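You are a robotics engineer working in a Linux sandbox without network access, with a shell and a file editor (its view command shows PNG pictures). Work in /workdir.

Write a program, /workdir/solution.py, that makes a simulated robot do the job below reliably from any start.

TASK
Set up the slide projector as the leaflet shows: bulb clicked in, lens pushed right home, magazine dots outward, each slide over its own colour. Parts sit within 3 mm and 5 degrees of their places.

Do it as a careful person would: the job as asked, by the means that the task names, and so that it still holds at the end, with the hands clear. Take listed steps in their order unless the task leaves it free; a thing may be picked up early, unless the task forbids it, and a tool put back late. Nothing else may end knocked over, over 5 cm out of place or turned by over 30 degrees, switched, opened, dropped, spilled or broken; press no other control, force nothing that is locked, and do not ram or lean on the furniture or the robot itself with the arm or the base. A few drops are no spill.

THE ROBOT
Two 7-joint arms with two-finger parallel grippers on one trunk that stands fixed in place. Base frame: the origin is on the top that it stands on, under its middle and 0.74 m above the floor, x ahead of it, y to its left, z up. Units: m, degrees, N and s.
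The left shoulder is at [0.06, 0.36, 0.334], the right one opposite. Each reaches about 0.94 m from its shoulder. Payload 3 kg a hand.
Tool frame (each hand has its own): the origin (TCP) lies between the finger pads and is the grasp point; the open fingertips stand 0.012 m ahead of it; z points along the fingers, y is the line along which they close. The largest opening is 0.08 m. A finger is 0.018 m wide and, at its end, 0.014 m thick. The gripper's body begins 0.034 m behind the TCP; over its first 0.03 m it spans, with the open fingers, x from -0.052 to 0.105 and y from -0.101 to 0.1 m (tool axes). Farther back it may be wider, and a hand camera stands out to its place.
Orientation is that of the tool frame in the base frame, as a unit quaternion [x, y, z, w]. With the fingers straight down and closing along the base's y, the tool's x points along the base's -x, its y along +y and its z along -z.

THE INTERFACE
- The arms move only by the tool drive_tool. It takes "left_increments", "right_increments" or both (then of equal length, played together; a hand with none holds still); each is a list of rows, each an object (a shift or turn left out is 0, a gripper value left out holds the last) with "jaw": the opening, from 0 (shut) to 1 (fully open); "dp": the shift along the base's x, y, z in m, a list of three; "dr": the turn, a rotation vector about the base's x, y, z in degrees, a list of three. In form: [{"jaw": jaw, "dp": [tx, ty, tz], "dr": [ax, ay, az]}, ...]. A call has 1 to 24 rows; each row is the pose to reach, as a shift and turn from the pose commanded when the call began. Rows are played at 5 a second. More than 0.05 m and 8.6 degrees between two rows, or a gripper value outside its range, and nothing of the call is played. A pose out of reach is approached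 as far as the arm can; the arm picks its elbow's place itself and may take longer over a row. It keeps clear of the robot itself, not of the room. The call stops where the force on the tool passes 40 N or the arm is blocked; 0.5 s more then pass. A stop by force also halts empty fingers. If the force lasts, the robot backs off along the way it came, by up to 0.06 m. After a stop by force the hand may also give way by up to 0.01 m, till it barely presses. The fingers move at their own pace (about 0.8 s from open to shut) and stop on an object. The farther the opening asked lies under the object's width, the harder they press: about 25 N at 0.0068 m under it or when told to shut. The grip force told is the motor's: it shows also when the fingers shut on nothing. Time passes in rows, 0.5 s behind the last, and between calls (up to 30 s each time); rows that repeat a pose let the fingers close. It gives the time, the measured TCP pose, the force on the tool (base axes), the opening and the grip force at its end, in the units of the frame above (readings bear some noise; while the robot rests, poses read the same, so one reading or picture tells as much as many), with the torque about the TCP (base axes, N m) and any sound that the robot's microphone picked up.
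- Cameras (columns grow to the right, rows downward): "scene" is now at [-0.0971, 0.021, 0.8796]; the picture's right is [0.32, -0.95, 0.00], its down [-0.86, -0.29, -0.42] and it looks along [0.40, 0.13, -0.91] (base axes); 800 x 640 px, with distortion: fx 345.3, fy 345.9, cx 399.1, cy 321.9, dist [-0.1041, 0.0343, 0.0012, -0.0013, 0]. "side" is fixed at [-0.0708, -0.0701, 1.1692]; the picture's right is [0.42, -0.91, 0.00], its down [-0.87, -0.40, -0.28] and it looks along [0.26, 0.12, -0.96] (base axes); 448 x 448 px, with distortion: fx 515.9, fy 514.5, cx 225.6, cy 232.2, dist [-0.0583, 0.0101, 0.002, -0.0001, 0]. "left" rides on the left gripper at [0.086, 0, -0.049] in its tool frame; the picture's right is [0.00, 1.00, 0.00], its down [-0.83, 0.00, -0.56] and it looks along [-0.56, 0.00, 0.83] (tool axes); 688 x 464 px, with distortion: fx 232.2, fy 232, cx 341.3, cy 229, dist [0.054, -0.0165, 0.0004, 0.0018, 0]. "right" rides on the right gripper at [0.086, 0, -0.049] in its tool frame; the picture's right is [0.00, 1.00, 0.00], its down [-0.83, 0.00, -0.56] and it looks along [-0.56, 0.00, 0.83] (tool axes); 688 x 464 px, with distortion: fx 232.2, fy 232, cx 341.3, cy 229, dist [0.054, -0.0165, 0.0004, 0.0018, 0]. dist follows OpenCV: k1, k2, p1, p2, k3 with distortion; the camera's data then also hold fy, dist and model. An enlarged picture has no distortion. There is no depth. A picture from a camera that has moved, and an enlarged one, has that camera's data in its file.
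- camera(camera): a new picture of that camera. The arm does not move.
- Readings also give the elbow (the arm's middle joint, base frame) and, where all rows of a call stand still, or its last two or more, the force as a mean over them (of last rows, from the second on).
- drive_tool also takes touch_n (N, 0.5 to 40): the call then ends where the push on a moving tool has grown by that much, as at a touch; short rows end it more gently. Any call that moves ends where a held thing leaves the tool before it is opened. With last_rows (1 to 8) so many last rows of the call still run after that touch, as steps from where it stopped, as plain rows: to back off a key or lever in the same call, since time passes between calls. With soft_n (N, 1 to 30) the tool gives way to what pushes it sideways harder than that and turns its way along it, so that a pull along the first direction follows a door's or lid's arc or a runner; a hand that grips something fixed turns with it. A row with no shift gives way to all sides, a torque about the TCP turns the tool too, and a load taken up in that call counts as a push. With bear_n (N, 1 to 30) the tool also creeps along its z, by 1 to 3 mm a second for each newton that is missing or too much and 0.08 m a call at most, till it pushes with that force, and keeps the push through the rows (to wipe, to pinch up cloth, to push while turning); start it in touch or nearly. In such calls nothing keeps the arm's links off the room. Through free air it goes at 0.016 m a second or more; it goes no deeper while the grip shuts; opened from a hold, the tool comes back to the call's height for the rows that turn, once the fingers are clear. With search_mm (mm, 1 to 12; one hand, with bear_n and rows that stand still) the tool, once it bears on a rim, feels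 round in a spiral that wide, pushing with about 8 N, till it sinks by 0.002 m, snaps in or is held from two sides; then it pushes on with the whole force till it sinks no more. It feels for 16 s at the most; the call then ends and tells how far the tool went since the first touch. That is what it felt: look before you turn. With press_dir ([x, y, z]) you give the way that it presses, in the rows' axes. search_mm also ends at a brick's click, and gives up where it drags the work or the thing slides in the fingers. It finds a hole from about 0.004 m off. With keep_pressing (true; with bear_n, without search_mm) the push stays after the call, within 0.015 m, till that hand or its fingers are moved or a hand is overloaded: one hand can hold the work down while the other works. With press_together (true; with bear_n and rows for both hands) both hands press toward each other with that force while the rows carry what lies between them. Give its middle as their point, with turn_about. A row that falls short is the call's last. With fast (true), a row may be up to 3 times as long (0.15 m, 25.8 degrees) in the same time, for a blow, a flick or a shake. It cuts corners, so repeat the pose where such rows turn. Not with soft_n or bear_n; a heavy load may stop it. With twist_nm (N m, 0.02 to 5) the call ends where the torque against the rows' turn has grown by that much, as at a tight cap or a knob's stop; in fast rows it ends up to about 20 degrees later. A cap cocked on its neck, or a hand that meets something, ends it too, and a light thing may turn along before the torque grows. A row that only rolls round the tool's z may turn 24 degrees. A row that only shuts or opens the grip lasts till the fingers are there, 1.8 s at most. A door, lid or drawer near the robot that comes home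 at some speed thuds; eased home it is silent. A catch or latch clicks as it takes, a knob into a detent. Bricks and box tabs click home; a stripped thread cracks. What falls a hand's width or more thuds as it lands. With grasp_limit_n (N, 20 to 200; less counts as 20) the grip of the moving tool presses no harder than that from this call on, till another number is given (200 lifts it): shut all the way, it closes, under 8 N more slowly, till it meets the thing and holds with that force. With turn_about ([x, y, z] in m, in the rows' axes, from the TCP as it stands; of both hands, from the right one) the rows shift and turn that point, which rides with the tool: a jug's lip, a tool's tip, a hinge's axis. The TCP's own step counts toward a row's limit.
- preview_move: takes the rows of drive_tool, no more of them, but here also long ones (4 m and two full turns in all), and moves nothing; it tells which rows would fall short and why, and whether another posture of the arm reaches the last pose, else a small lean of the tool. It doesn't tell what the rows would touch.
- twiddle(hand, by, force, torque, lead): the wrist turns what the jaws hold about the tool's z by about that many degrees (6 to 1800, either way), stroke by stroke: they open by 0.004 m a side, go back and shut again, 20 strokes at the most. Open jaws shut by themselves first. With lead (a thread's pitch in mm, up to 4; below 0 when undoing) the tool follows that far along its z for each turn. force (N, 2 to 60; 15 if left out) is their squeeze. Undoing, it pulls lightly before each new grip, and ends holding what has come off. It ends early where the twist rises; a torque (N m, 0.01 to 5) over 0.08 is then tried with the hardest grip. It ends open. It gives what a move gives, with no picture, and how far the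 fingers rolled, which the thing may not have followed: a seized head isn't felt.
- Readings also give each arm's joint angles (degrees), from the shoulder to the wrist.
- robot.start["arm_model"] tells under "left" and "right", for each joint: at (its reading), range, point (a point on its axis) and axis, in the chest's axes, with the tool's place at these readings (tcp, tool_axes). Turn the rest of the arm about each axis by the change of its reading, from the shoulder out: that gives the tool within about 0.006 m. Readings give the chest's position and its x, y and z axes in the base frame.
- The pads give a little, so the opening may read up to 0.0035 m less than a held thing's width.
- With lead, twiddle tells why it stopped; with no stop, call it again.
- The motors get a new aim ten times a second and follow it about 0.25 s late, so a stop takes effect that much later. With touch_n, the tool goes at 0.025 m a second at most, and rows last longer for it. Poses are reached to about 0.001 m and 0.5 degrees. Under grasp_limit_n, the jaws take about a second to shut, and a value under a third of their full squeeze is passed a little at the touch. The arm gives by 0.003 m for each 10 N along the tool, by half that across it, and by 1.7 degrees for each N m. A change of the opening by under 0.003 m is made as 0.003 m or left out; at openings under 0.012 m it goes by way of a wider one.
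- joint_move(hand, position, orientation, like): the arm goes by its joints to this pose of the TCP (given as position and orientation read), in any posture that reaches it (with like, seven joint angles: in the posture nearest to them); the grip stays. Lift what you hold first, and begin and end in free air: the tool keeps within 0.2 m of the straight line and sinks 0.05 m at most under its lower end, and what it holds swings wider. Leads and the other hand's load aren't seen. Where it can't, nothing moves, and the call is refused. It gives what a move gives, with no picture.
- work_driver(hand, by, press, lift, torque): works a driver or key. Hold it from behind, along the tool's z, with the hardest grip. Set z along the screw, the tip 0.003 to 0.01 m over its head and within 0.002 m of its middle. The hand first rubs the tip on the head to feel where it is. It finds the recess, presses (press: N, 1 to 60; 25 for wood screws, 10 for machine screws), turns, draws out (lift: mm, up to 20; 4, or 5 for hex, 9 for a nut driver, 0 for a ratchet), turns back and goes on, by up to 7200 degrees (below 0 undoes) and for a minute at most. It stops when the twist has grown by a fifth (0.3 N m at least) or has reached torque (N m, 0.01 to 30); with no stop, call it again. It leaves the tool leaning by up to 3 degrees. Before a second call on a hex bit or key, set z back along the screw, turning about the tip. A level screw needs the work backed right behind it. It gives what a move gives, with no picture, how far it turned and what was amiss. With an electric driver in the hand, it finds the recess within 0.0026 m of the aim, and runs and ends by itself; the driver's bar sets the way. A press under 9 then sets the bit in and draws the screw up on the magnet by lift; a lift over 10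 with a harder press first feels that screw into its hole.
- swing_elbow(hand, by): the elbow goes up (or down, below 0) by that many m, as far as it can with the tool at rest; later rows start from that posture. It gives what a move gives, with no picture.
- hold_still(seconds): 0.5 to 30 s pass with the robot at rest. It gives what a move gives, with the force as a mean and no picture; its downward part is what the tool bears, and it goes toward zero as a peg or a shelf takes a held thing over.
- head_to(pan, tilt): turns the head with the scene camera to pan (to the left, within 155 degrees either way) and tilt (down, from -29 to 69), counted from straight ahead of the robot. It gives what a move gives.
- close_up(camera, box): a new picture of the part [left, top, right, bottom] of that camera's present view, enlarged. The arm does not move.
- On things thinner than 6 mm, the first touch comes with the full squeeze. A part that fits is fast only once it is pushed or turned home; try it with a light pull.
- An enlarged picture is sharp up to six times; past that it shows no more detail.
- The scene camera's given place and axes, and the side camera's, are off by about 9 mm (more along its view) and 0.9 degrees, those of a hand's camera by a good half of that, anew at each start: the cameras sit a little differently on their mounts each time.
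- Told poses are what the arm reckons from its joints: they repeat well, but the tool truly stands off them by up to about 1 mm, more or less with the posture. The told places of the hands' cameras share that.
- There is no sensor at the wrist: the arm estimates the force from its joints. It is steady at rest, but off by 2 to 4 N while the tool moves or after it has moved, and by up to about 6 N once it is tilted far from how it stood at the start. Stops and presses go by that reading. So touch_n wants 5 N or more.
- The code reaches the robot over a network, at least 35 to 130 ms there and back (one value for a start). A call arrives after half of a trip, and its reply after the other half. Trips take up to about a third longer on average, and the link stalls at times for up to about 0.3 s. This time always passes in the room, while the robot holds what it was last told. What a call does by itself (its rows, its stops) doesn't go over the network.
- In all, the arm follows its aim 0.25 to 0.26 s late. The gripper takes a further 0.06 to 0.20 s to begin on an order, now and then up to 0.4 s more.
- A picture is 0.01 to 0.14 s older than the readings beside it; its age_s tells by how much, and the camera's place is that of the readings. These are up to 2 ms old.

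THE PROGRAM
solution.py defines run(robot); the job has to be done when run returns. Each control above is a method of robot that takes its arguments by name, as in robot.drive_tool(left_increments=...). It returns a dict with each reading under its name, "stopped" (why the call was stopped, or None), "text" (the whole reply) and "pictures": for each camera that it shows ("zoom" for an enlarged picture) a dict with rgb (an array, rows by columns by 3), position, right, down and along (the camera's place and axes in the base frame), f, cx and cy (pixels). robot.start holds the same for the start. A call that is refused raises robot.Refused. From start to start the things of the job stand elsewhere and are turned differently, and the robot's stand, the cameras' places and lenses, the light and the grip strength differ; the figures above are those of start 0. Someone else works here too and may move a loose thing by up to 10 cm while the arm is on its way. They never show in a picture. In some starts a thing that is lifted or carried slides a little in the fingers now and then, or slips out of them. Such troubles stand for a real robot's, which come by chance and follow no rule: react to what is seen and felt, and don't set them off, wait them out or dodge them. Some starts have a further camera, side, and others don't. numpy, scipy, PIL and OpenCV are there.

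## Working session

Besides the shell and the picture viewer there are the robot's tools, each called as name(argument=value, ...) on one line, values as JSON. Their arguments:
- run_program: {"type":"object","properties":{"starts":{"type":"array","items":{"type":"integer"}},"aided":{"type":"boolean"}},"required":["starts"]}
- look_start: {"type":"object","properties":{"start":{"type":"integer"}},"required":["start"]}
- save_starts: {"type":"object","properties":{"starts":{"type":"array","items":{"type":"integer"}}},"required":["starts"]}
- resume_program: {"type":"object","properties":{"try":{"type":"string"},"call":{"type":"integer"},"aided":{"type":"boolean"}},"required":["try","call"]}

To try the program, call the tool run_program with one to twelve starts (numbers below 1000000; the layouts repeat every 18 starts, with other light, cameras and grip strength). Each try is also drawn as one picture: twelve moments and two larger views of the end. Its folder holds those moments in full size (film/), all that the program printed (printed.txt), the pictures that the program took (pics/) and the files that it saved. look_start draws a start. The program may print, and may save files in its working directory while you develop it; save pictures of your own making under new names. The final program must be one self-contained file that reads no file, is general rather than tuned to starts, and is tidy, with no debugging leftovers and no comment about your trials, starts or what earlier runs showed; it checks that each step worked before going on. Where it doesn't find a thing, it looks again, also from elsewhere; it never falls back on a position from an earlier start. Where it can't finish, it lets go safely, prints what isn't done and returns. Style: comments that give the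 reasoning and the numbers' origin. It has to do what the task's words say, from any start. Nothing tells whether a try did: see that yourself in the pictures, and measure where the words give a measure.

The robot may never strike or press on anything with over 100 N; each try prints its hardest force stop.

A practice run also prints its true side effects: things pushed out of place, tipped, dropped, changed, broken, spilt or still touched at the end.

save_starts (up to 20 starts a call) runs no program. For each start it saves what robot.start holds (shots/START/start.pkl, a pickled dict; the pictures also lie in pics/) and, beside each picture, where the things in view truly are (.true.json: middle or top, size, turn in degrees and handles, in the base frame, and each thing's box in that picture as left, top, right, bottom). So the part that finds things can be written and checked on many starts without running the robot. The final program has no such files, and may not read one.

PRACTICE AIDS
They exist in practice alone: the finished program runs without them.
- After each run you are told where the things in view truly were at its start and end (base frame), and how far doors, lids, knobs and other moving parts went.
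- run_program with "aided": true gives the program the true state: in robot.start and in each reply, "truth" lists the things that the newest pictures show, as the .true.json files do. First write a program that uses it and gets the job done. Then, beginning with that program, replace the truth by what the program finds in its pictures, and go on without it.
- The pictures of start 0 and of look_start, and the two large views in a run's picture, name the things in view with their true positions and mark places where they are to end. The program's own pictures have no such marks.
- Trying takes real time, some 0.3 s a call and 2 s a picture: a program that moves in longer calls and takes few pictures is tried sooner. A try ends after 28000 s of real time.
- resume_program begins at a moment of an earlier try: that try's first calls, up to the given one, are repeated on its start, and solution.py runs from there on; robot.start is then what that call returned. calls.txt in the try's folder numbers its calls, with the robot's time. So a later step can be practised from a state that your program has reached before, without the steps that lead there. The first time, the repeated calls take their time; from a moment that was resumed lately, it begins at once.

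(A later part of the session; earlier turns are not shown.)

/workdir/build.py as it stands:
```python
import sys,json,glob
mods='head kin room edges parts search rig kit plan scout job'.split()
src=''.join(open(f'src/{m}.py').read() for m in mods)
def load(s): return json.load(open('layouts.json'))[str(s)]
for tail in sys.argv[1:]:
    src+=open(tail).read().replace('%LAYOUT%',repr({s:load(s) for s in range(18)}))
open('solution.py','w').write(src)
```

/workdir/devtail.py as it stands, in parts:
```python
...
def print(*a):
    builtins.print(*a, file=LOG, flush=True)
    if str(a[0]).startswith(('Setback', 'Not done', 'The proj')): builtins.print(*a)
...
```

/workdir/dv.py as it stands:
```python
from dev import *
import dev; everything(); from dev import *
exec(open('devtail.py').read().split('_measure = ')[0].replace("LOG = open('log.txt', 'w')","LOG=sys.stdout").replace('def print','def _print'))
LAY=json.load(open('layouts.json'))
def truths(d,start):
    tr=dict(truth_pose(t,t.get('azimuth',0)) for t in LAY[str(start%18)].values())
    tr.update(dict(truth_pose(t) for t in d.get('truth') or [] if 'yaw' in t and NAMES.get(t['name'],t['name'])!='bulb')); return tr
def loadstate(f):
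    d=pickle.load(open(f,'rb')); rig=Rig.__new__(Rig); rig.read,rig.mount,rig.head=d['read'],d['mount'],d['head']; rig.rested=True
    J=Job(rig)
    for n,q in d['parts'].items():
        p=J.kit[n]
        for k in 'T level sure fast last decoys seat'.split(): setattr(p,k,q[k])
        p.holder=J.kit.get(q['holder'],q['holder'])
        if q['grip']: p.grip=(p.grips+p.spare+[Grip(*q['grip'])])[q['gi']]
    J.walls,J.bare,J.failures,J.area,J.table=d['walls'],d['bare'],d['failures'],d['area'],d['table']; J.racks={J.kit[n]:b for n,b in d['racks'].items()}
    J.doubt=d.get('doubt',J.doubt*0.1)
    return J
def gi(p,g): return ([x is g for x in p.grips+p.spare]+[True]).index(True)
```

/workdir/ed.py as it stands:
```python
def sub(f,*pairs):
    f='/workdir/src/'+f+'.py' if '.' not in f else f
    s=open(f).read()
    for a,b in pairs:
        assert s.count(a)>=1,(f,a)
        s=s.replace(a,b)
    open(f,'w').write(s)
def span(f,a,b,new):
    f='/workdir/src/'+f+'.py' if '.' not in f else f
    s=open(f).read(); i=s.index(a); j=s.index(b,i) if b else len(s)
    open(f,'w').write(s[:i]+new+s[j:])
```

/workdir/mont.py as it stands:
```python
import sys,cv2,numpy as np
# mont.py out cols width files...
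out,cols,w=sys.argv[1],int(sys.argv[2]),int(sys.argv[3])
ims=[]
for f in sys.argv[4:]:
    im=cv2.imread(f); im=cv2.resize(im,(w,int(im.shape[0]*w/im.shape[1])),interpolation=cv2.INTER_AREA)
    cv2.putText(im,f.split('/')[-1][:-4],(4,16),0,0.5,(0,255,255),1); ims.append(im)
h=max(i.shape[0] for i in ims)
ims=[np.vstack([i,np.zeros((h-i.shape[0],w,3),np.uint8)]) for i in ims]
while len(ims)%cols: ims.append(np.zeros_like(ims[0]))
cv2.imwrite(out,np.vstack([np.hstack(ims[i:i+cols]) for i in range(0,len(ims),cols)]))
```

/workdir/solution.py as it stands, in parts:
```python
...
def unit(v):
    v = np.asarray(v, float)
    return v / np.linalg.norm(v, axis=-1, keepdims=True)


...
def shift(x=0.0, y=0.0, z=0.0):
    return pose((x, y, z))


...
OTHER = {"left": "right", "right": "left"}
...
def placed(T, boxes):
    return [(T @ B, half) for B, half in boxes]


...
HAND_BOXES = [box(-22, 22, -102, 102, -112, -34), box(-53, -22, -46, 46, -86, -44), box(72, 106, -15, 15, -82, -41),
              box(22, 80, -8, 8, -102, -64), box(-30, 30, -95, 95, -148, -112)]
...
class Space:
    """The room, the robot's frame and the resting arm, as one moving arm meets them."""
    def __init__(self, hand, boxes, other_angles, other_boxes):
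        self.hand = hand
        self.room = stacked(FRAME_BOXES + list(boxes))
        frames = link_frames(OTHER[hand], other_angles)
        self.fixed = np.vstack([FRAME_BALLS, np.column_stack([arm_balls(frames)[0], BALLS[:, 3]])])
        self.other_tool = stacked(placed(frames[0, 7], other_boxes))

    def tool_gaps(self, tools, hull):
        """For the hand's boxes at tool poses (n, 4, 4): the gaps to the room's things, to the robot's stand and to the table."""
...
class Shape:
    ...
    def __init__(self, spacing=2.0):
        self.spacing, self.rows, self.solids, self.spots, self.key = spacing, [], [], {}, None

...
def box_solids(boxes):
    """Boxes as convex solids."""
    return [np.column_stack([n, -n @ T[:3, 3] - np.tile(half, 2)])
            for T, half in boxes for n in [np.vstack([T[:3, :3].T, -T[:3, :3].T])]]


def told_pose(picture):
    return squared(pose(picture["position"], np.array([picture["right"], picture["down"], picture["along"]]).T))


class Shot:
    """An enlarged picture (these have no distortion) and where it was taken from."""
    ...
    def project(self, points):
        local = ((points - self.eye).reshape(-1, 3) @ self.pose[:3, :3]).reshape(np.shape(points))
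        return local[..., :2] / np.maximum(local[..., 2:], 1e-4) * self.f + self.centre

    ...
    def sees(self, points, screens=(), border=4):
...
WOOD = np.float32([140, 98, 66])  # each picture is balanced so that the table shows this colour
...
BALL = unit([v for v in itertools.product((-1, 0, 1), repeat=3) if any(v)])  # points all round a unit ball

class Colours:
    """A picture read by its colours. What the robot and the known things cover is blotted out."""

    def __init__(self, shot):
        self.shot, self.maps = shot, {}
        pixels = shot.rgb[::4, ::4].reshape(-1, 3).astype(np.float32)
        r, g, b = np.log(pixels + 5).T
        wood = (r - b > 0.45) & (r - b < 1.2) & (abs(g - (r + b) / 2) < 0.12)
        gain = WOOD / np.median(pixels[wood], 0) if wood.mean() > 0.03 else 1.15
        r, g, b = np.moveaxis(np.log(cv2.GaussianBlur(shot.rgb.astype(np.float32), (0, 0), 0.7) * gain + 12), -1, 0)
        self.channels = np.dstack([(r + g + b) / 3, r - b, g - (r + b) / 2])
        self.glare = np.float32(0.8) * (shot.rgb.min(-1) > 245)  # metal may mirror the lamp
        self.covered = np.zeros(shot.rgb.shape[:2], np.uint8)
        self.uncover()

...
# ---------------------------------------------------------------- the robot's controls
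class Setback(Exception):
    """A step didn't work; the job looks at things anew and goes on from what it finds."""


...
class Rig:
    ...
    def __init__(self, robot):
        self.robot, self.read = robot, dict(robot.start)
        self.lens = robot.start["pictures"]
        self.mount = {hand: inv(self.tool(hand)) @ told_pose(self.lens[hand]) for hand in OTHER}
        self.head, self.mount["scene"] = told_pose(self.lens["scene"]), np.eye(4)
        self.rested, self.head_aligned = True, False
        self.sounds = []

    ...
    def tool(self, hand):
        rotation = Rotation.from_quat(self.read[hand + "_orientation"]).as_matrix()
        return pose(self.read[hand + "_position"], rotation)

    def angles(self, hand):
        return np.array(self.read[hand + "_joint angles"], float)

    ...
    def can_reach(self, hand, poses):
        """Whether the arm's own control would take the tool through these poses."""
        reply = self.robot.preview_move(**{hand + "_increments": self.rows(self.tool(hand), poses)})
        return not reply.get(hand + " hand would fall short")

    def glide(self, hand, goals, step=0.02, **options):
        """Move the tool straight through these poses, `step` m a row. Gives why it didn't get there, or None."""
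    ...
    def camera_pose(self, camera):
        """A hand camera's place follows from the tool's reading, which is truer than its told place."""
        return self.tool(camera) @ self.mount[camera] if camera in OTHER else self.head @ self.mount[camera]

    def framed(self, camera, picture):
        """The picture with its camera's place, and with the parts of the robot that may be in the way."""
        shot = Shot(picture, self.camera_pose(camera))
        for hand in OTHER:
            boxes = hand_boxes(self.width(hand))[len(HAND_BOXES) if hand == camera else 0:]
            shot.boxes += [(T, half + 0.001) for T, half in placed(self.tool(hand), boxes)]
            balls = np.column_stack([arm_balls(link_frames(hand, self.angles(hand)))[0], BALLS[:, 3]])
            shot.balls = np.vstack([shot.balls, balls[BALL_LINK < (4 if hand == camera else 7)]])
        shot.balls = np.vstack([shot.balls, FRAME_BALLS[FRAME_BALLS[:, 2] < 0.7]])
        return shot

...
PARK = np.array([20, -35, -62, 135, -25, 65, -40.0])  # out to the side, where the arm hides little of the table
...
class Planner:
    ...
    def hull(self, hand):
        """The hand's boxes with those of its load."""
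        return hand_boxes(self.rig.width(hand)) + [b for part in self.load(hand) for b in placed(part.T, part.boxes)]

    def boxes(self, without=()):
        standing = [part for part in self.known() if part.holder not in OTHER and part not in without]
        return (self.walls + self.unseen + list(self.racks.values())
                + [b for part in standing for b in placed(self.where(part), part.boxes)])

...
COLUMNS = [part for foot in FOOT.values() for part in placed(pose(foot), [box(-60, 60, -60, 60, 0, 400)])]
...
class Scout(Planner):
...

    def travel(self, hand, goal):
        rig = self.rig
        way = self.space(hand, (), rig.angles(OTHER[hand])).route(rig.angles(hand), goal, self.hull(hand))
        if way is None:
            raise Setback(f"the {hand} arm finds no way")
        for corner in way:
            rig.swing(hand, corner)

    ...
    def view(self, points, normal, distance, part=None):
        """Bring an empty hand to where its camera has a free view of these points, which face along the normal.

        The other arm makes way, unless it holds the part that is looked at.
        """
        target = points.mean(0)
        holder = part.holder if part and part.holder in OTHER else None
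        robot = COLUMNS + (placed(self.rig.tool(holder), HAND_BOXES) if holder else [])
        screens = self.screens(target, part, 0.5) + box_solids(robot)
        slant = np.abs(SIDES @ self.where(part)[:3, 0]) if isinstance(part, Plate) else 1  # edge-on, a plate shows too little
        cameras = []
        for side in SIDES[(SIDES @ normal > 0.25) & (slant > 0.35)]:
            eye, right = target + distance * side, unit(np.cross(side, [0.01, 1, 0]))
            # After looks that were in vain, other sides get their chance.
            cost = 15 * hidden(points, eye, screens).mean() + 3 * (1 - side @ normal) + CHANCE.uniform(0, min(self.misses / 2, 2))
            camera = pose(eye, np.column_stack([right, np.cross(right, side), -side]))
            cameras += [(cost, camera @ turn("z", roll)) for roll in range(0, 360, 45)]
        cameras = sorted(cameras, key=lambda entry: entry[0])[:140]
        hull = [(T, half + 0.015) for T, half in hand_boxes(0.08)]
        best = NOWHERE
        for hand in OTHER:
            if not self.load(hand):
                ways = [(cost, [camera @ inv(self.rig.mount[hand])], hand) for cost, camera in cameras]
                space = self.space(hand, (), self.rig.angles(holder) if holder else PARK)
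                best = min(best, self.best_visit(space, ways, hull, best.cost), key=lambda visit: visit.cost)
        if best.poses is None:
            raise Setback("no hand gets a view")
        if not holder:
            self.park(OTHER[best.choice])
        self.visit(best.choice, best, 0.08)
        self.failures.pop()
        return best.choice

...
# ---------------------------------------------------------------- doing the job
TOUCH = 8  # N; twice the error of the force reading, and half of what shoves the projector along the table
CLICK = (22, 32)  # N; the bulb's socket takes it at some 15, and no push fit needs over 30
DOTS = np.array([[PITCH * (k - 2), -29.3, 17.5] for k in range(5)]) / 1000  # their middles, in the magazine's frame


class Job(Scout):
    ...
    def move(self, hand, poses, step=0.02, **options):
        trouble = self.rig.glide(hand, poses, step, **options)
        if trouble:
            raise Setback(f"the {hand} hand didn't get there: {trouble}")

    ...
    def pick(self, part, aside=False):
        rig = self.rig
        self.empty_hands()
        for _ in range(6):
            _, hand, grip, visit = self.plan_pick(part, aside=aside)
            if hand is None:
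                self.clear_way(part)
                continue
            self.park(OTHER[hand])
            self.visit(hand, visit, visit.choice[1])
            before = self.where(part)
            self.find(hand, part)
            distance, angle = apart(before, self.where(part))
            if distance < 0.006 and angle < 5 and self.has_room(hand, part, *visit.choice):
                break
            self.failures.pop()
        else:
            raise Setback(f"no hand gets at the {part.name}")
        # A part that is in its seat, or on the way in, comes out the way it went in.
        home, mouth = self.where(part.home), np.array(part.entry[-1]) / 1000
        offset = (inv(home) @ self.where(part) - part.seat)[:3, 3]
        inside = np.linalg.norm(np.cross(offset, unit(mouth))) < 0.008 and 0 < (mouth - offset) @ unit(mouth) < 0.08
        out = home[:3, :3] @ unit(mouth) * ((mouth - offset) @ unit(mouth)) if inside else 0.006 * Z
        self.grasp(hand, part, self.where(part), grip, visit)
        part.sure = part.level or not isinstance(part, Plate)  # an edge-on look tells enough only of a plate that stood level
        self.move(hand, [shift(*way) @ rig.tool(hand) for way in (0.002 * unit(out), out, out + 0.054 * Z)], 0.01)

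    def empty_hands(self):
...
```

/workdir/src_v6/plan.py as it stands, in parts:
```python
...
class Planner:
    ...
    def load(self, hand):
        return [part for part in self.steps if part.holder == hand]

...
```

```bash
cd /workdir; sed -n 95,175p src/edges.py; cat dev.py; cat devtail.py; python3 -c "
import pickle,numpy as np
o=pickle.load(open('woods.pkl','rb'))
for c in ('scene','left','right'):
    a=np.array([x[4] for x in o if x[1]==c]); print(c,len(a),np.percentile(a.mean(1),[0,5,50,95,100]))
for x in sorted(o,key=lambda o:o[2])[:8]+sorted(o,key=lambda o:o[2])[-5:]: print(x)
"
```

```text
        rounded = radius > 0
        shows = np.where(rounded, ((out * n1).sum(1) >= 0) & ((out * n2).sum(1) >= 0),
                         np.where(outline > 0, front1 != front2, front1 | front2))
        shows &= distance > 0.25 * np.linalg.norm(view, axis=1)  # an edge seen end-on tells nothing
        shows &= (printed == 0) | ((n1 * unit(view)).sum(1) > 0.3)  # nor does print on a face seen edge-on
        points = points + radius[:, None] * out
        shows[shows] = ~hidden(points[shows], eye, self.solids)
        tone = tone * (rounded | (front1 != front2))[:, None]
        return points, along, np.where(rounded[:, None], out, n1 + n2), tone, shows


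def hidden(points, eye, solids, skin=0.0003):
    """Which points have a convex solid between them and the eye; a solid's skin doesn't hide."""
    out = np.zeros(len(points), bool)
    for planes in solids:
        here = points @ planes[:, :3].T + planes[:, 3] + skin
        there = planes[:, :3] @ eye + planes[:, 3] + skin
        with np.errstate(divide="ignore", invalid="ignore"):
            cross = here / (here - there)
        enter = np.where(here > 0, np.where(there > 0, 2, cross), 0).max(1)
        leave = np.where((there > 0) & (here <= 0), cross, 1).min(1)
        out |= enter < leave
    return out


def box_solids(boxes):
    """Boxes as convex solids."""
    return [np.column_stack([n, -n @ T[:3, 3] - np.tile(half, 2)])
            for T, half in boxes for n in [np.vstack([T[:3, :3].T, -T[:3, :3].T])]]


def told_pose(picture):
    return squared(pose(picture["position"], np.array([picture["right"], picture["down"], picture["along"]]).T))


class Shot:
    """An enlarged picture (these have no distortion) and where it was taken from."""

    def __init__(self, picture, T):
        self.pose = T
        self.rgb = np.asarray(picture["rgb"])
        self.f, self.centre = picture["f"], np.array([picture["cx"], picture["cy"]])
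        self.size = np.array(self.rgb.shape[1::-1])
        self.boxes, self.balls = [], np.zeros((0, 4))  # the robot's own parts, which may be in the way
        r, g, b = np.moveaxis(np.log(cv2.GaussianBlur(self.rgb.astype(np.float32), (0, 0), 0.8) + 30), -1, 0)
        # Brightness, warmth and greenness. Shade changes only the first, so the two others weigh more.
        self.channels = np.dstack([(r + g + b) / 3, (r - b) * 1.2, (g - (r + b) / 2) * 1.5])

    @property
    def eye(self):
        return self.pose[:3, 3]

    def project(self, points):
        local = ((points - self.eye).reshape(-1, 3) @ self.pose[:3, :3]).reshape(np.shape(points))
        return local[..., :2] / np.maximum(local[..., 2:], 1e-4) * self.f + self.centre

    def rays(self, pixels):
        xy = (np.asarray(pixels, float) - self.centre) / self.f
        return np.concatenate([xy, np.ones_like(xy[..., :1])], -1) @ self.pose[:3, :3].T

    def on_level(self, pixels, z):
        """Where the pixels' rays meet the level z."""
        rays = self.rays(pixels)
        return self.eye + rays * ((z - self.eye[2]) / np.minimum(rays[..., 2], -1e-3))[..., None]

    def sees(self, points, screens=(), border=4):
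        pixels = self.project(points)
        ok = ((pixels > border) & (pixels < self.size - 1 - border)).all(1)
        ok[ok] = ~hidden(points[ok], self.eye, box_solids(self.boxes) + list(screens))
        if len(self.balls):
            way = points - self.eye
            to_ball = self.balls[:, :3] - self.eye
            s = np.clip(way @ to_ball.T / (way ** 2).sum(1)[:, None], 0, 1)
            miss = np.linalg.norm(s[..., None] * way[:, None] - to_ball, axis=-1)
            ok &= (miss > self.balls[:, 3]).all(1)
        return ok

    def sample(self, image, pixels):
        flat = pixels.reshape(-1, pixels.shape[-2], 2).astype(np.float32)
        values = cv2.remap(image, flat[..., 0], flat[..., 1], cv2.INTER_LINEAR, borderMode=cv2.BORDER_REPLICATE)
        return values.reshape(pixels.shape[:-1] + image.shape[2:])
import pickle,time,sys,json,glob,os
for f in ('head','kin','room','edges','parts','search'): exec(open(f'/workdir/src/{f}.py').read())
np.set_printoptions(precision=3,suppress=True,linewidth=200)
def draw(shot,items,scale=1,gain=1.0):
    im=cv2.resize(np.clip(shot.rgb[...,::-1]*float(gain),0,255).astype(np.uint8),None,fx=scale,fy=scale,interpolation=cv2.INTER_CUBIC)
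    for shape,T in items:
        m=Marks(shape,T,shot,0.001,most=5000)
        if not len(m.index): continue
        ag=m.agreement(np.zeros(len(m.index)),0.0005).max(1)
        for p,a in zip(m.pixels,ag):
            cv2.circle(im,tuple(((p+0.5)*scale*16-8).astype(int)),16,(0,255,0) if a>0.4 else (0,0,255),-1,cv2.LINE_AA,4)
    return im
def sheet(ims,cols,out='v/a.png',w=None):
    if w: ims=[cv2.resize(i,(w,int(i.shape[0]*w/i.shape[1])),interpolation=cv2.INTER_AREA) for i in ims]
    h=max(i.shape[0] for i in ims);w=max(i.shape[1] for i in ims)
    ims=[cv2.copyMakeBorder(i,0,h-i.shape[0],0,w-i.shape[1],cv2.BORDER_CONSTANT) for i in ims]
    while len(ims)%cols: ims.append(np.zeros_like(ims[0]))
    cv2.imwrite(out,np.vstack([np.hstack(ims[i:i+cols]) for i in range(0,len(ims),cols)]))
def loadshot(f):
    d=pickle.load(open(f,'rb')); s=Shot(dict(rgb=cv2.imdecode(d['jpg'],1),f=d['f'],cx=d['centre'][0],cy=d['centre'][1]),d['pose']); s.boxes,s.balls=d['boxes'],d['balls']; return s,d
def everything():
    for f in 'rig kit plan scout job'.split(): exec(open(f'/workdir/src/{f}.py').read(),globals())


# ================================================================ development harness
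import pickle, time, sys, re
np.set_printoptions(precision=3, suppress=True, linewidth=200)
NAMES = {'slide projector': 'projector', 'condenser lens': 'condenser', 'lamp house cover': 'cover', 'projection lens': 'lens', 'slide magazine': 'magazine', 'projector bulb': 'bulb'}
import builtins
LOG = open('log.txt', 'w')
def print(*a):
    builtins.print(*a, file=LOG, flush=True)
    if str(a[0]).startswith(('Setback', 'Not done', 'The proj')): builtins.print(*a)
COUNT = [0]; T0 = time.time()
def overlay(shot, shape, T, screens):
    im = np.ascontiguousarray(shot.rgb[..., ::-1])
    m = Marks(shape, T, shot, 0.001, screens, most=5000)
    if len(m.index):
        for p, a in zip(m.pixels, m.agreement(np.zeros(len(m.index)), 0.0005).max(1)):
            cv2.circle(im, tuple((p * 16).astype(int)), 16, (0, 255, 0) if a > 0.4 else (0, 0, 255), -1, cv2.LINE_AA, 4)
    return im
def truth_pose(t, bulb_yaw=0):
    n = NAMES.get(t['name'], t['name']); c = np.array(t['centre']); T = pose(c) @ turn('z', t['yaw'])
    if n == 'bulb': return n, pose(c) @ turn('z', bulb_yaw) @ turn('y', 90) if t['tilt'] > 45 else pose(c)
    if n == 'lens': return n, T @ turn('y', 90)
    if n in ('condenser', 'heat filter') or n.endswith(' slide'): return n, T
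    return n, T @ shift(z=-t['size'][2] / 2)
_measure = Scout.measure
def measure(self, shot, part, spread, reach, axes=None, blur=0.00025, seeds=range(6)):
    who = sys._getframe(1).f_code.co_name
    r = _measure(self, shot, part, spread, reach, axes, blur, seeds)
    if who == 'confirm' and (r.share < 0.15 or shows(part, r, True)): return r
    if who != 'fitted': record(self, shot, part, self.where(part), r, spread, reach, axes, who)
    return r
_climb = Scout.climb
def climb(self, shot, part, starts, spread, reach, blur, worth, rounds, axes=None):
    r = _climb(self, shot, part, starts, spread, reach, blur, worth, rounds, axes)
    if r[0] > 0 and (shot.size[0] < 1000 or part.last is not None) and r[1].found > 0.3: record(self, shot, part, starts[0], r[1], spread, reach, axes, 'climb%d w%.3f' % (rounds, r[0]))
    return r
Scout.climb = climb
def record(self, shot, part, T0, r, spread, reach, axes, who):
    T, found, share = r
    screens = self.screens(T0[:3, 3], part)
    COUNT[0] += 1
    name = 'f%03d_%s' % (COUNT[0], part.name.replace(' ', '_'))
    cv2.imwrite(name + '.jpg', overlay(shot, part.shape, T, screens))
    pickle.dump(dict(jpg=cv2.imencode('.jpg', shot.rgb, [1, 96])[1], f=shot.f, centre=shot.centre, pose=shot.pose, boxes=shot.boxes, balls=shot.balls, T0=T0, T=T, spread=spread, reach=reach, screens=screens, axes=axes, part=part.name, who=who, found=found, share=share), open(name + '.pkl', 'wb'))
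    A = pose(T0[:3, 3]) if axes is None else axes
    D = inv(A) @ T @ inv(T0) @ A
    tr = [truth_pose(t)[1][:3, 3] for t in self.rig.read.get('truth', []) if NAMES.get(t['name'], t['name']) == part.name]
    print('   ', name, who, 'found %.2f share %.2f' % (found, share), 'moved', (D[:3, 3] * 1000).round(1), Rotation.from_matrix(D[:3, :3]).as_rotvec(degrees=True).round(1), 'vs truth' if tr else '', ((T[:3, 3] - tr[0]) * 1000).round(1) if tr else '')
Scout.measure = measure
_do = Rig.do
SKIP = re.compile(r'^(hardest press|left_|right_|chest|head pan|time:|stops so far|(left|right) joints allow)')
SEEN = {}
def do(self, control, **a):
    try: r = _do(self, control, **a)
    except Setback as e:
        print('      > REFUSED', control, str(e)[:150]); raise
    for t in r.get('truth') or []:
        n = NAMES.get(t['name'], t['name']); c = np.array(t.get('centre', [0, 0, 0])); p = JOB[0].kit.get(n) if JOB[0] else None
        if p is not None and p.holder in OTHER: SEEN.pop(n, None); continue
        if n in SEEN and np.linalg.norm(SEEN[n][0] - c) > 0.003: print('      ! TRULY MOVED', n, ((c - SEEN[n][0]) * 1000).round(), 'between', SEEN[n][1], r.get('time'), control)
        SEEN[n] = c, r.get('time')
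    if 'bear_n' in a and 'search_mm' not in a:
        h = 'left' if 'left_increments' in a else 'right'; print('      > BEAR', h, r[h + '_position'], r[h + '_force'], len(a[h + '_increments']), np.round(a[h + '_increments'][-1]['dp'], 3))
    if control == 'joint_move' and np.abs(self.angles(a['hand']) - a['like']).max() > 8: print('      > unlike', (self.angles(a['hand']) - a['like']).round())
    if control not in ('close_up', 'preview_move'):
        for l in r.get('text', '').split('\n'):
            if l and not SKIP.match(l):
                print('      >', control, '%.1f' % r.get('time', 0), l.replace('the force on the tool changed by as much as was asked', 'TOUCH').replace("; the commanded pose now lies on the row's line, as far along as the tool got", '')[:200])
    return r
Rig.do = do
def show(x):
    if isinstance(x, Part): return x.name
    if isinstance(x, Visit): return 'visit %.1f %s' % (x.cost, x.angles.round() if x.poses else '')
    if isinstance(x, Grip): return 'grip w%.0f c%.1f' % (x.width * 1000, x.cost)
    if isinstance(x, (str, bool, np.bool_)) or x is None: return str(x)
    if isinstance(x, float): return '%.3g' % x
    if isinstance(x, tuple): return ' '.join(map(show, x))
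    return ''
def trace(cls, name, before=True, after=None):
    f = getattr(cls, name)
    def g(self, *a, **k):
        rig = getattr(self, 'rig', self)
        if before: print('==' if name == 'install' else ' ', name, show(a), 't %.0f real %.0f' % (rig.read['time'], time.time() - T0))
        r = f(self, *a, **k)
        if after: print('  ', name, '->', after(self, r, *a))
        return r
    setattr(cls, name, g)
def surveyed(self, r):
    tr = dict(truth_pose(t) for t in self.rig.read.get('truth', []) if 'yaw' in t)
    return '; '.join('%s %s%s' % (p.name, (self.where(p)[:3, 3] * 1000).round().astype(int), ' d%.0f' % (1000 * apart(self.where(p), tr[p.name])[0]) if p.name in tr else '') for p in self.known() if p.holder is None)
LAST = [None]
def keep(self, r):
    s = r; name = 'o%03d' % COUNT[0]
    pickle.dump(dict(jpg=cv2.imencode('.jpg', s.rgb, [1, 96])[1], f=s.f, centre=s.centre, pose=s.pose, boxes=s.boxes, balls=s.balls, truth=self.read.get('truth')), open(name + '.pkl', 'wb'))
    cv2.imwrite(name + '.jpg', np.ascontiguousarray(s.rgb[..., ::-1]))
    return self.head_aligned
for n in 'install put_in set_down hand_over clear_way drag recover inspect look_out show_side'.split(): trace(Job, n)
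trace(Job, 'survey', True, surveyed)
trace(Rig, 'overview', False, keep)
for n in 'plan_pick read_dots'.split(): trace(Job, n, False, lambda s, r, *a: show(a[:1]) + ' ' + show(r))
trace(Rig, 'calibrate', False, lambda s, r, h: '%s %s %s' % (h, r, (s.mount[h][:3, 3] * 1000).round(1)))
trace(Job, 'grasp', False, lambda s, r, h, *a: 'width %.1f' % (s.rig.width(h) * 1000))
trace(Job, 'push_home', False, lambda s, r, h, p, l, f: '%s off %s force %s' % (r, ((inv(s.where(p.home))[:3, :3] @ (s.rig.tool(h) - s.entry_poses(p, l, p.T)[-1])[:3, 3]) * 1000).round(1), s.rig.read[h + '_force']))
def dumpstate(job, name):
    def ref(h): return h.name if isinstance(h, Part) else h
    parts = {n: dict(T=p.T, holder=ref(p.holder), grip=tuple(p.grip) if p.grip else None, gi=([g is p.grip for g in p.grips + p.spare] + [True]).index(True), level=p.level, sure=p.sure, fast=p.fast, last=p.last, decoys=p.decoys, seat=p.seat) for n, p in job.kit.items()}
    read = {k: v for k, v in job.rig.read.items() if k != 'pictures'}
    pickle.dump(dict(parts=parts, walls=job.walls, racks={p.name: b for p, b in job.racks.items()}, bare=job.bare, failures=job.failures, area=job.area, doubt=job.doubt, table=job.table, read=read, mount=job.rig.mount, head=job.rig.head), open(name, 'wb'))
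JOB = [None]; _init = Job.__init__
def init(self, rig): _init(self, rig); JOB[0] = self
Job.__init__ = init
def sinit(self, *a):
    Exception.__init__(self, *a)
    if JOB[0]: dumpstate(JOB[0], 's%03d.pkl' % COUNT[0])
Setback.__init__ = sinit
_end = Job.end_shows
def end_shows(self, plate):
    pic = self.picture; box_ = []
    self.picture = lambda *a: box_.append(pic(*a)) or box_[-1]
    r = _end(self, plate); del self.picture
    shot, T = box_[0], self.where(plate)
    tips = apply(T, SIGNS * plate.boxes[0][1] * [0, 1, 1]); tip = tips[np.argmin(shot.project(tips)[:, 1])]
    beyond = unit(np.cross(shot.pose[:3, 0], tip - shot.eye)); along = np.arange(-0.005, 0.004, 0.0002)
    shown = shot.sample(shot.channels, shot.project(tip + along[:, None] * beyond)); d = np.linalg.norm((shown[4:] - shown[:-4]) * [0.4, 1, 1], axis=1); k = np.argmax(d > np.clip(0.55 * d.max(), 0.1, 0.2))
    record(self, shot, plate, T, Sighting(T, 0, 0), None, None, None, 'end %s at %.1f max %.2f' % (r, 1000 * along[2 + k + np.argmax(d[k:k + 5])], d.max()))
    return r
Job.end_shows = end_shows
scene 133 [55.         65.26666412 73.33333588 81.79999847 96.        ]
left 133 [ 66.33333588  72.13333282  85.66666412 100.26666565 109.        ]
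right 133 [ 66.66666412  74.20000153  88.         105.60000153 132.33332825]
(515, 'left', np.float32(0.32918167), np.float32(0.07240534), array([88., 78., 60.], dtype=float32), np.float64(0.40599147656054146))
(412, 'right', np.float32(0.5320282), np.float32(0.04052925), array([120.,  95.,  68.], dtype=float32), np.float64(0.5581516773267198))
(46, 'right', np.float32(0.551177), np.float32(0.030034065), array([118.,  91.,  65.], dtype=float32), np.float64(0.869602032176122))
(210, 'right', np.float32(0.5555258), np.float32(0.034559727), array([115.,  89.,  63.], dtype=float32), np.float64(0.7237336872373369))
(234, 'right', np.float32(0.5596156), np.float32(0.031588078), array([106.,  82.,  58.], dtype=float32), np.float64(0.7856287425149701))
(200, 'left', np.float32(0.56909466), np.float32(0.04530406), array([130., 101.,  71.], dtype=float32), np.float64(0.6441724556180395))
(208, 'right', np.float32(0.5717864), np.float32(0.04301977), array([117.,  91.,  64.], dtype=float32), np.float64(0.824750192159877))
(303, 'left', np.float32(0.5725193), np.float32(0.04523897), array([103.,  80.,  56.], dtype=float32), np.float64(0.5633892546188151))
(243, 'scene', np.float32(0.833729), np.float32(0.018512726), array([108.,  70.,  43.], dtype=float32), np.float64(0.6737272727272727))
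(45, 'left', np.float32(0.8498459), np.float32(-0.0026698112), array([122.,  77.,  49.], dtype=float32), np.float64(0.6379848417298262))
(242, 'scene', np.float32(0.8505392), np.float32(0.03572941), array([88., 58., 35.], dtype=float32), np.float64(0.6026363636363636))
(217, 'left', np.float32(0.9071584), np.float32(0.0), array([115.,  71.,  43.], dtype=float32), np.float64(0.6443972384492831))
(21, 'scene', np.float32(0.9465964), np.float32(-0.001955986), array([114.,  69.,  41.], dtype=float32), np.float64(0.650090909090909))
```

```bash
cd /workdir; ls runs | tail -32; ls runs/*_start515/pics | head -60 | tr '\n' ' '; d=$(ls -d runs/059_start515); python3 mont.py v/a.png 3 520 $d/pics/000_left.png $d/pics/000_right.png $d/pics/000_scene.png
```

```text
057_start435
057_start436
058_start432
059_start504
059_start505
059_start506
059_start507
059_start508
059_start509
060_start510
060_start511
060_start512
060_start513
060_start514
060_start515
060_start516
060_start517
060_start518
060_start519
060_start520
060_start521
061_start510
061_start515
061_start521
062_start510
063_start510
064_start510
065_start510
066_start510
067_start510
068_start510
069_start510
runs/060_start515/pics: 000_left.json 000_left.png 000_right.json 000_right.png 000_scene.json 000_scene.png 000_side.json 000_side.png 007_zoom.json 007_zoom.png 008_zoom.json 008_zoom.png 009_zoom.json 009_zoom.png 010_zoom.json 010_zoom.png 014_zoom.json 014_zoom.png 015_zoom.json 015_zoom.png 016_zoom.json 016_zoom.png 017_zoom.json 017_zoom.png 021_zoom.json 021_zoom.png 026_zoom.json 026_zoom.png 030_zoom.json 030_zoom.png 037_zoom.json 037_zoom.png 045_zoom.json 045_zoom.png 049_zoom.json 049_zoom.png 058_zoom.json 058_zoom.png 061_zoom.json 061_zoom.png 067_zoom.json 067_zoom.png 070_zoom.json 070_zoom.png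 074_zoom.json 074_zoom.png 075_zoom.json 075_zoom.png 076_zoom.json 076_zoom.png 077_zoom.json 077_zoom.png 081_zoom.json 081_zoom.png 086_zoom.json 086_zoom.png 094_zoom.json 094_zoom.png 1001_zoom.json ls: cannot access 'runs/059_start515': No such file or directory
[ WARN:0@0.010] global loadsave.cpp:275 findDecoder imread_('/pics/000_left.png'): can't open/read file: check file path/integrity
Traceback (most recent call last):
  File "/workdir/mont.py", line 6, in <module>
    im=cv2.imread(f); im=cv2.resize(im,(w,int(im.shape[0]*w/im.shape[1])),interpolation=cv2.INTER_AREA)
                                              ^^^^^^^^
AttributeError: 'NoneType' object has no attribute 'shape'
```

View /workdir/v/a.png

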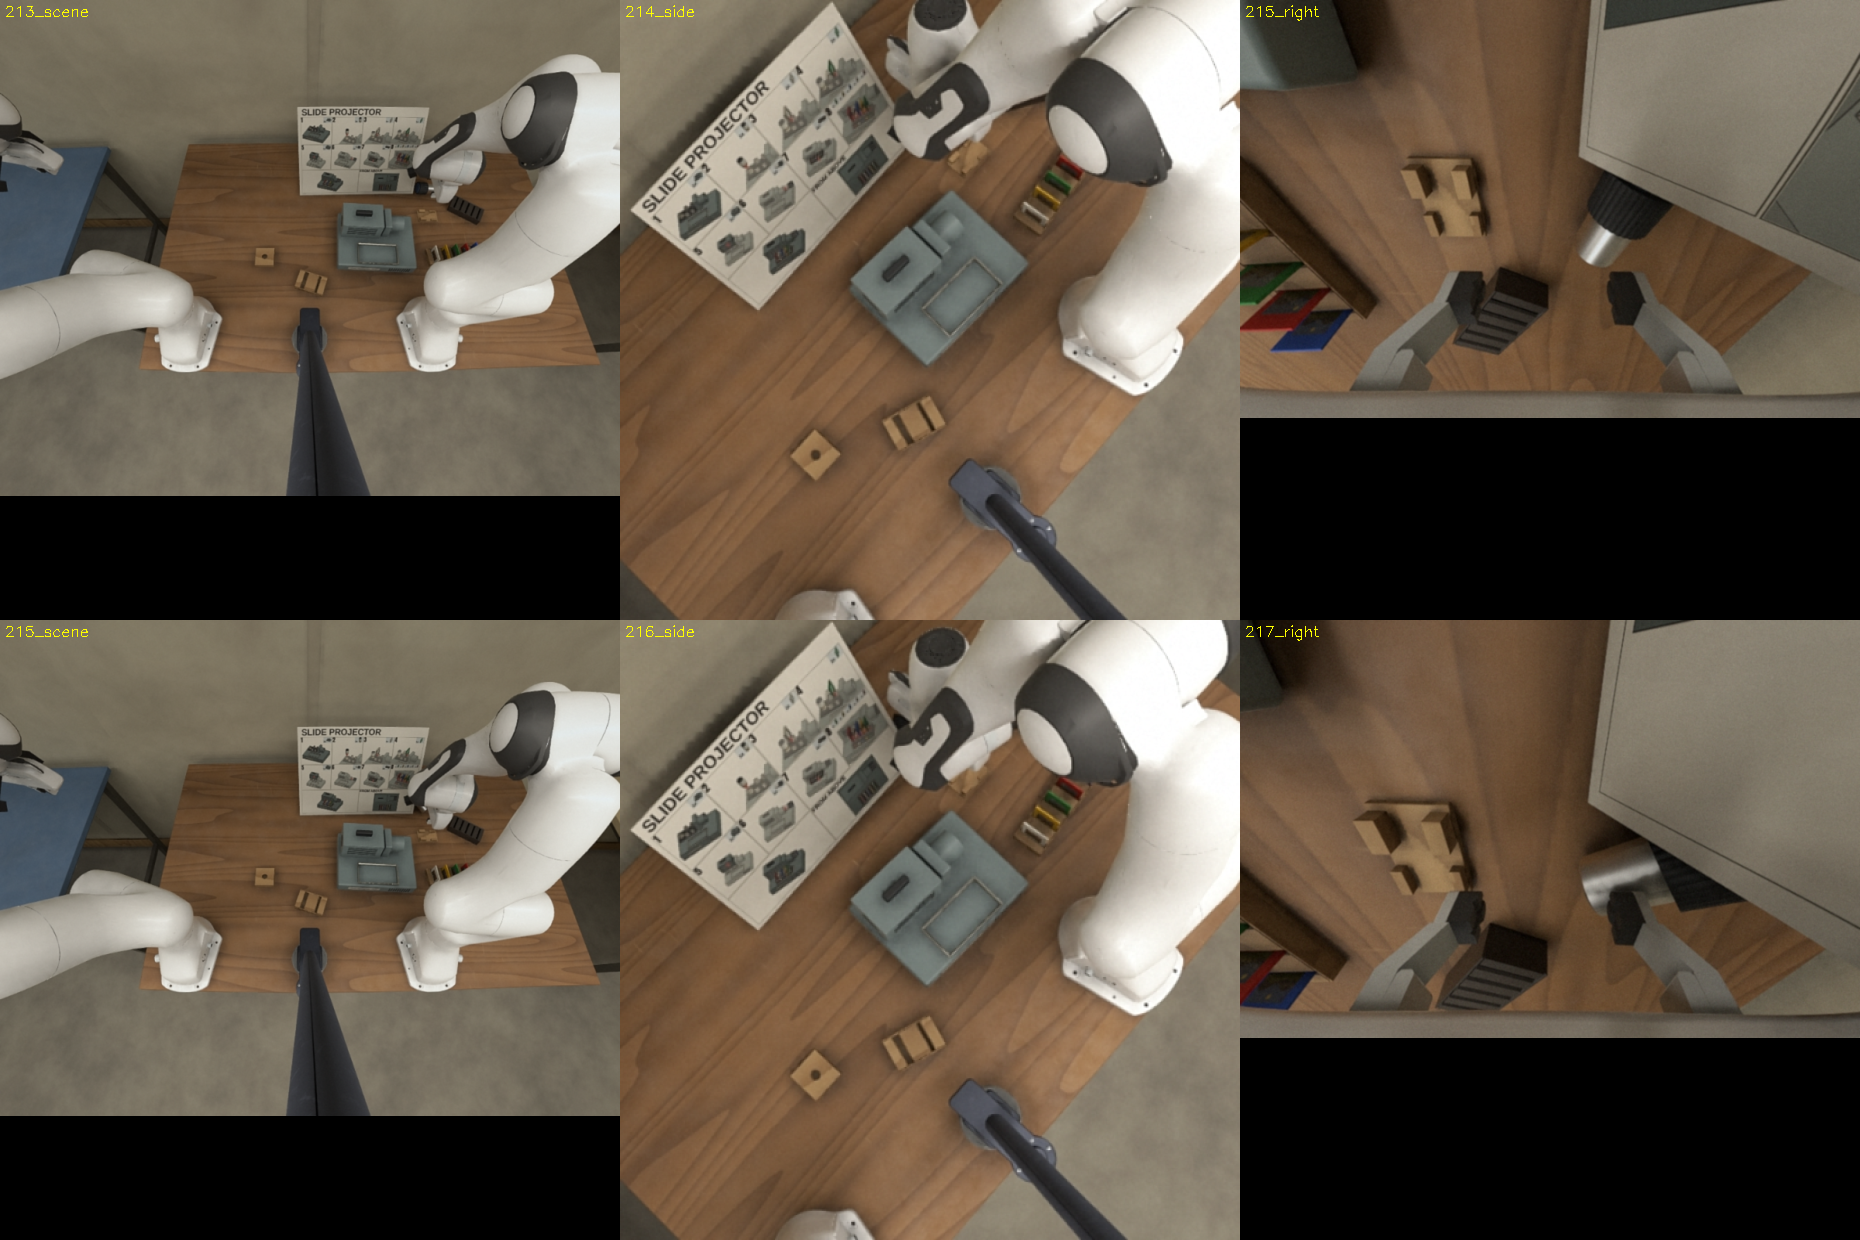

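```bash
cd /workdir; d=runs/060_start515; python3 mont.py v/b.png 3 420 $d/pics/000_left.png $d/pics/000_right.png $d/pics/000_scene.png
```

```text
(no output)
```

View /workdir/v/b.png

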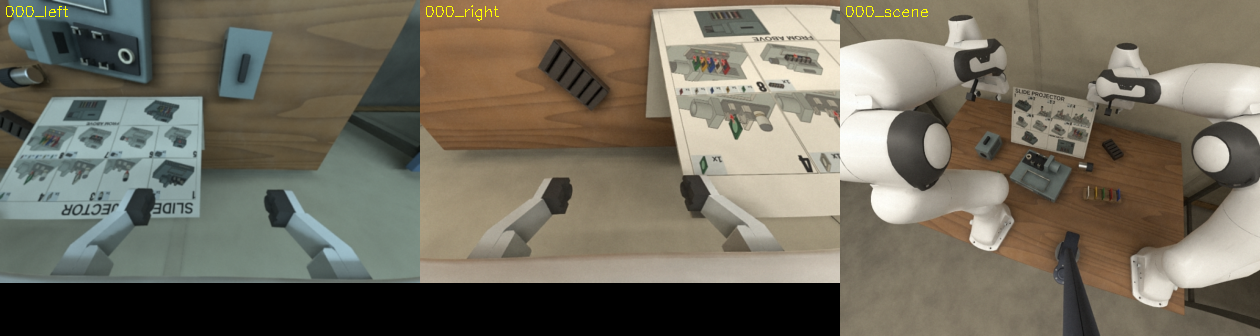

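```bash
cd /workdir; cat > e90.py <<'EOF'
from ed import *
sub('edges',("""    def __init__(self, picture, T):
        self.pose = T
""","""    def __init__(self, picture, T, balance=1.0):
        self.pose, self.balance = T, balance  # the latter undoes the camera's colour cast
"""))
sub('search',('''class Colours:
''','''def white_balance(picture):
    """Gains that undo a camera's colour cast. The table lies ahead of the robot, and little on it is warmer than its wood."""
    shot, points = Shot(picture, told_pose(picture)), np.mgrid[0.1:0.6:0.005, -0.55:0.55:0.005, :1].reshape(3, -1).T
    column, row = shot.project(points[shot.sees(points)]).astype(int).T
    if len(row) < 500:
        return 1.15  # the cameras' usual gain
    pixels = np.float32(shot.rgb[row, column])
    warmth = np.log((pixels[:, 0] + 5) / (pixels[:, 2] + 5))
    return WOOD / np.median(pixels[abs(warmth - np.percentile(warmth, 85)) < 0.15], 0)


class Colours:
'''),
("""        pixels = shot.rgb[::4, ::4].reshape(-1, 3).astype(np.float32)
""","""        rgb = np.float32(shot.rgb) * shot.balance
        pixels = rgb[::4, ::4].reshape(-1, 3)
"""),
("""if wood.mean() > 0.03 else 1.15
        r, g, b = np.moveaxis(np.log(cv2.GaussianBlur(shot.rgb.astype(np.float32), (0, 0), 0.7) * gain + 12), -1, 0)""",
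"""if wood.mean() > 0.03 else 1.0  # the light differs from place to place
        r, g, b = np.moveaxis(np.log(cv2.GaussianBlur(rgb, (0, 0), 0.7) * gain + 12), -1, 0)"""))
sub('rig',("""        self.rested, self.head_aligned""","""        self.balance = {camera: white_balance(self.lens[camera]) for camera in self.mount}
        self.rested, self.head_aligned"""),
("shot = Shot(picture, self.camera_pose(camera))","shot = Shot(picture, self.camera_pose(camera), self.balance[camera])"),
("""class Setback(Exception):""","""TOUCH = 8  # N; twice the error of the force reading, and half of what shoves the projector along the table


class Setback(Exception):"""))
sub('job',("""TOUCH = 8  # N; twice the error of the force reading, and half of what shoves the projector along the table
""",""),
("""        self.move(hand, [shift(*way) @ rig.tool(hand) for way in (0.002 * unit(out), out, out + 0.054 * Z)], 0.01)
""","""        way = [shift(*step) @ rig.tool(hand) for step in (0.002 * unit(out), out, out + 0.054 * Z)]
        roofed = self.room_gap(hand, way[-1]) < 0  # the leaflet leans out over the table
        self.move(hand, way[:-1] if roofed else way, 0.01)
        if roofed:
            self.edge_out(hand)
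"""))
sub('scout',("""    def travel(self, hand, goal):
        rig = self.rig
""","""    def room_gap(self, hand, T):
        \"\"\"How far the hand and its load would be from the things, with the tool at T.\"\"\"
        return self.space(hand).tool_gaps(T[None], self.hull(hand))[0, 0]

    def edge_out(self, hand):
        \"\"\"Feel the way out of a tight place, along the straight line that keeps clearest.\"\"\"
        space, exits = self.space(hand), []
        for way in BALL:
            line = np.array([shift(*way * length) @ self.rig.tool(hand) for length in np.arange(0.005, 0.12, 0.005)])
            lack = np.maximum(0.015 - space.tool_gaps(line, self.hull(hand)).min(0), 0)
            if not lack.all():
                exits.append((np.square(lack[:np.argmin(lack)]).sum(), line[np.argmin(lack)]))
        for _, T in sorted(exits, key=lambda entry: entry[0])[:3]:
            if self.rig.can_reach(hand, [T]):
                return self.rig.glide(hand, [T], 0.005, touch_n=TOUCH)

    def travel(self, hand, goal):
        rig = self.rig
        if self.room_gap(hand, rig.tool(hand)) < 0.002:  # from there, a route can't tell going out from going through
            self.edge_out(hand)
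"""),
("""        robot = COLUMNS + (placed(self.rig.tool(holder), HAND_BOXES) if holder else [])
        screens = self.screens(target, part, 0.5) + box_solids(robot)
""","""        holding = placed(self.rig.tool(holder), self.hull(holder)) if holder else []
        screens = self.screens(target, part, 0.5) + box_solids(COLUMNS + holding[:len(HAND_BOXES)])
"""),
("""                space = self.space(hand, (), self.rig.angles(holder) if holder else PARK)
""","""                space = Space(hand, self.boxes() + [(T, half + 0.01) for T, half in holding],
                              self.rig.angles(holder) if holder else PARK, self.hull(OTHER[hand]))
"""))
sub('dev.py',("s.boxes,s.balls=d['boxes'],d['balls']; return s,d","s.boxes,s.balls,s.balance=d['boxes'],d['balls'],d.get('balance',1.15); return s,d"))
sub('devtail.py',("boxes=shot.boxes, balls=shot.balls,","boxes=shot.boxes, balls=shot.balls, balance=shot.balance,"),("boxes=s.boxes, balls=s.balls,","boxes=s.boxes, balls=s.balls, balance=s.balance,"),
("look_out show_side'","look_out show_side edge_out'"))
EOF
python3 e90.py; python3 build.py; awk 'length>130' solution.py
cat > t90.py <<'EOF'
from dv import *
import glob,re
old={(o[0],o[1]):o[4] for o in pickle.load(open('woods.pkl','rb'))}
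seen={}
for d in sorted(glob.glob('runs/*_start*'))+sorted(glob.glob('shots/*')):
    s=int(re.findall(r'\d+',d)[-1])
    if s not in seen and os.path.exists(d+'/pics/000_left.png'): seen[s]=d
worst=0;n=0
for s,d in sorted(seen.items()):
    for cam in ('scene','left','right'):
        j=json.load(open(f'{d}/pics/000_{cam}.json')); rgb=cv2.imread(f'{d}/pics/000_{cam}.png')[...,::-1]
        b=white_balance(dict(j,rgb=rgb))
        if np.isscalar(b): print('fallback',s,cam); continue
        assert b.dtype==np.float32
        if (s,cam) in old: worst=max(worst,abs(WOOD/b-old[s,cam]).max()); n+=1
print(n,worst)
EOF
OMP_NUM_THREADS=1 python3 t90.py; ls runs/061_start510/*.pkl | grep '/s' ; ls runs/061_start515/ | head -80 | tr '\n' ' '; head -60 runs/061_start515/log.txt | cut -c1-220
```

```text
399 1.0000076
runs/061_start510/s006.pkl
runs/061_start510/s007.pkl
runs/061_start510/s061.pkl
runs/061_start510/s086.pkl
runs/061_start510/s096.pkl
runs/061_start510/s097.pkl
runs/061_start510/s107.pkl
calls.txt f001_lamp_block.jpg f001_lamp_block.pkl f002_bulb.jpg f002_bulb.pkl f003_projector.jpg f003_projector.pkl f004_bulb.jpg f004_bulb.pkl f005_lamp_block.jpg f005_lamp_block.pkl f006_bulb.jpg f006_bulb.pkl f007_bulb.jpg f007_bulb.pkl f008_bulb.jpg f008_bulb.pkl f009_bulb.jpg f009_bulb.pkl f010_bulb.jpg f010_bulb.pkl f011_projector.jpg f011_projector.pkl f012_bulb.jpg f012_bulb.pkl f013_projector.jpg f013_projector.pkl f014_projector.jpg f014_projector.pkl f015_bulb.jpg f015_bulb.pkl f016_condenser.jpg f016_condenser.pkl f017_condenser.jpg f017_condenser.pkl f018_cover.jpg f018_cover.pkl f019_heat_filter.jpg f019_heat_filter.pkl f020_projector.jpg f020_projector.pkl f021_condenser.jpg f021_condenser.pkl f022_condenser.jpg f022_condenser.pkl f023_projector.jpg f023_projector.pkl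 f024_condenser.jpg f024_condenser.pkl f025_projector.jpg f025_projector.pkl f026_projector.jpg f026_projector.pkl f027_condenser.jpg f027_condenser.pkl f028_heat_filter.jpg f028_heat_filter.pkl f029_heat_filter.jpg f029_heat_filter.pkl f030_heat_filter.jpg f030_heat_filter.pkl f031_heat_filter.jpg f031_heat_filter.pkl f032_heat_filter.jpg f032_heat_filter.pkl f033_projector.jpg f033_projector.pkl f034_heat_filter.jpg f034_heat_filter.pkl f035_projector.jpg f035_projector.pkl f036_projector.jpg f036_projector.pkl f037_heat_filter.jpg f037_heat_filter.pkl f038_cover.jpg f038_cover.pkl f039_cover.jpg f039_cover.pkl f040_cover.jpg    calibrate -> left True [ 89.9  -0.7 -51.9]
   calibrate -> right True [ 83.5   1.  -56.8]
  recover False t 11 real 6
  survey  t 12 real 7
   overview -> True
  look_out bulb t 12 real 24
  look_out bulb t 26 real 28
  look_out bulb t 32 real 31
  look_out bulb t 36 real 33
  look_out bulb t 46 real 37
  look_out bulb t 56 real 43
  look_out bulb t 69 real 49
  look_out bulb t 72 real 51
  look_out bulb t 78 real 54
  look_out bulb t 84 real 57
  look_out bulb t 84 real 57
  look_out bulb t 87 real 60
Setback: the bulb isn't to be seen.
  recover False t 93 real 62
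  survey  t 93 real 62
   overview -> True
  look_out bulb t 99 real 72
  look_out bulb t 108 real 75
  look_out bulb t 114 real 79
  look_out bulb t 127 real 84
  look_out bulb t 136 real 88
  look_out bulb t 146 real 93
  look_out bulb t 156 real 97
  look_out bulb t 163 real 101
  look_out bulb t 166 real 103
  look_out bulb t 174 real 106
  look_out bulb t 174 real 106
  look_out bulb t 177 real 108
Setback: the bulb isn't to be seen.
  recover False t 180 real 111
  survey  t 180 real 111
   overview -> True
  look_out bulb t 186 real 120
  look_out bulb t 194 real 123
  look_out bulb t 198 real 125
  look_out bulb t 208 real 131
  look_out bulb t 218 real 135
      > unlike [ 14.  -0. -14.   0.   0.  -0.   0.]
  look_out bulb t 224 real 138
  look_out bulb t 230 real 141
  look_out bulb t 234 real 144
  look_out bulb t 238 real 146
  look_out bulb t 245 real 149
  look_out bulb t 245 real 149
  look_out bulb t 251 real 153
Setback: the bulb isn't to be seen.
  recover False t 255 real 155
  survey  t 255 real 155
   overview -> True
  look_out bulb t 260 real 164
  look_out bulb t 269 real 168
  look_out bulb t 274 real 170
  look_out bulb t 278 real 172
  look_out bulb t 288 real 177
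  look_out bulb t 297 real 182
```

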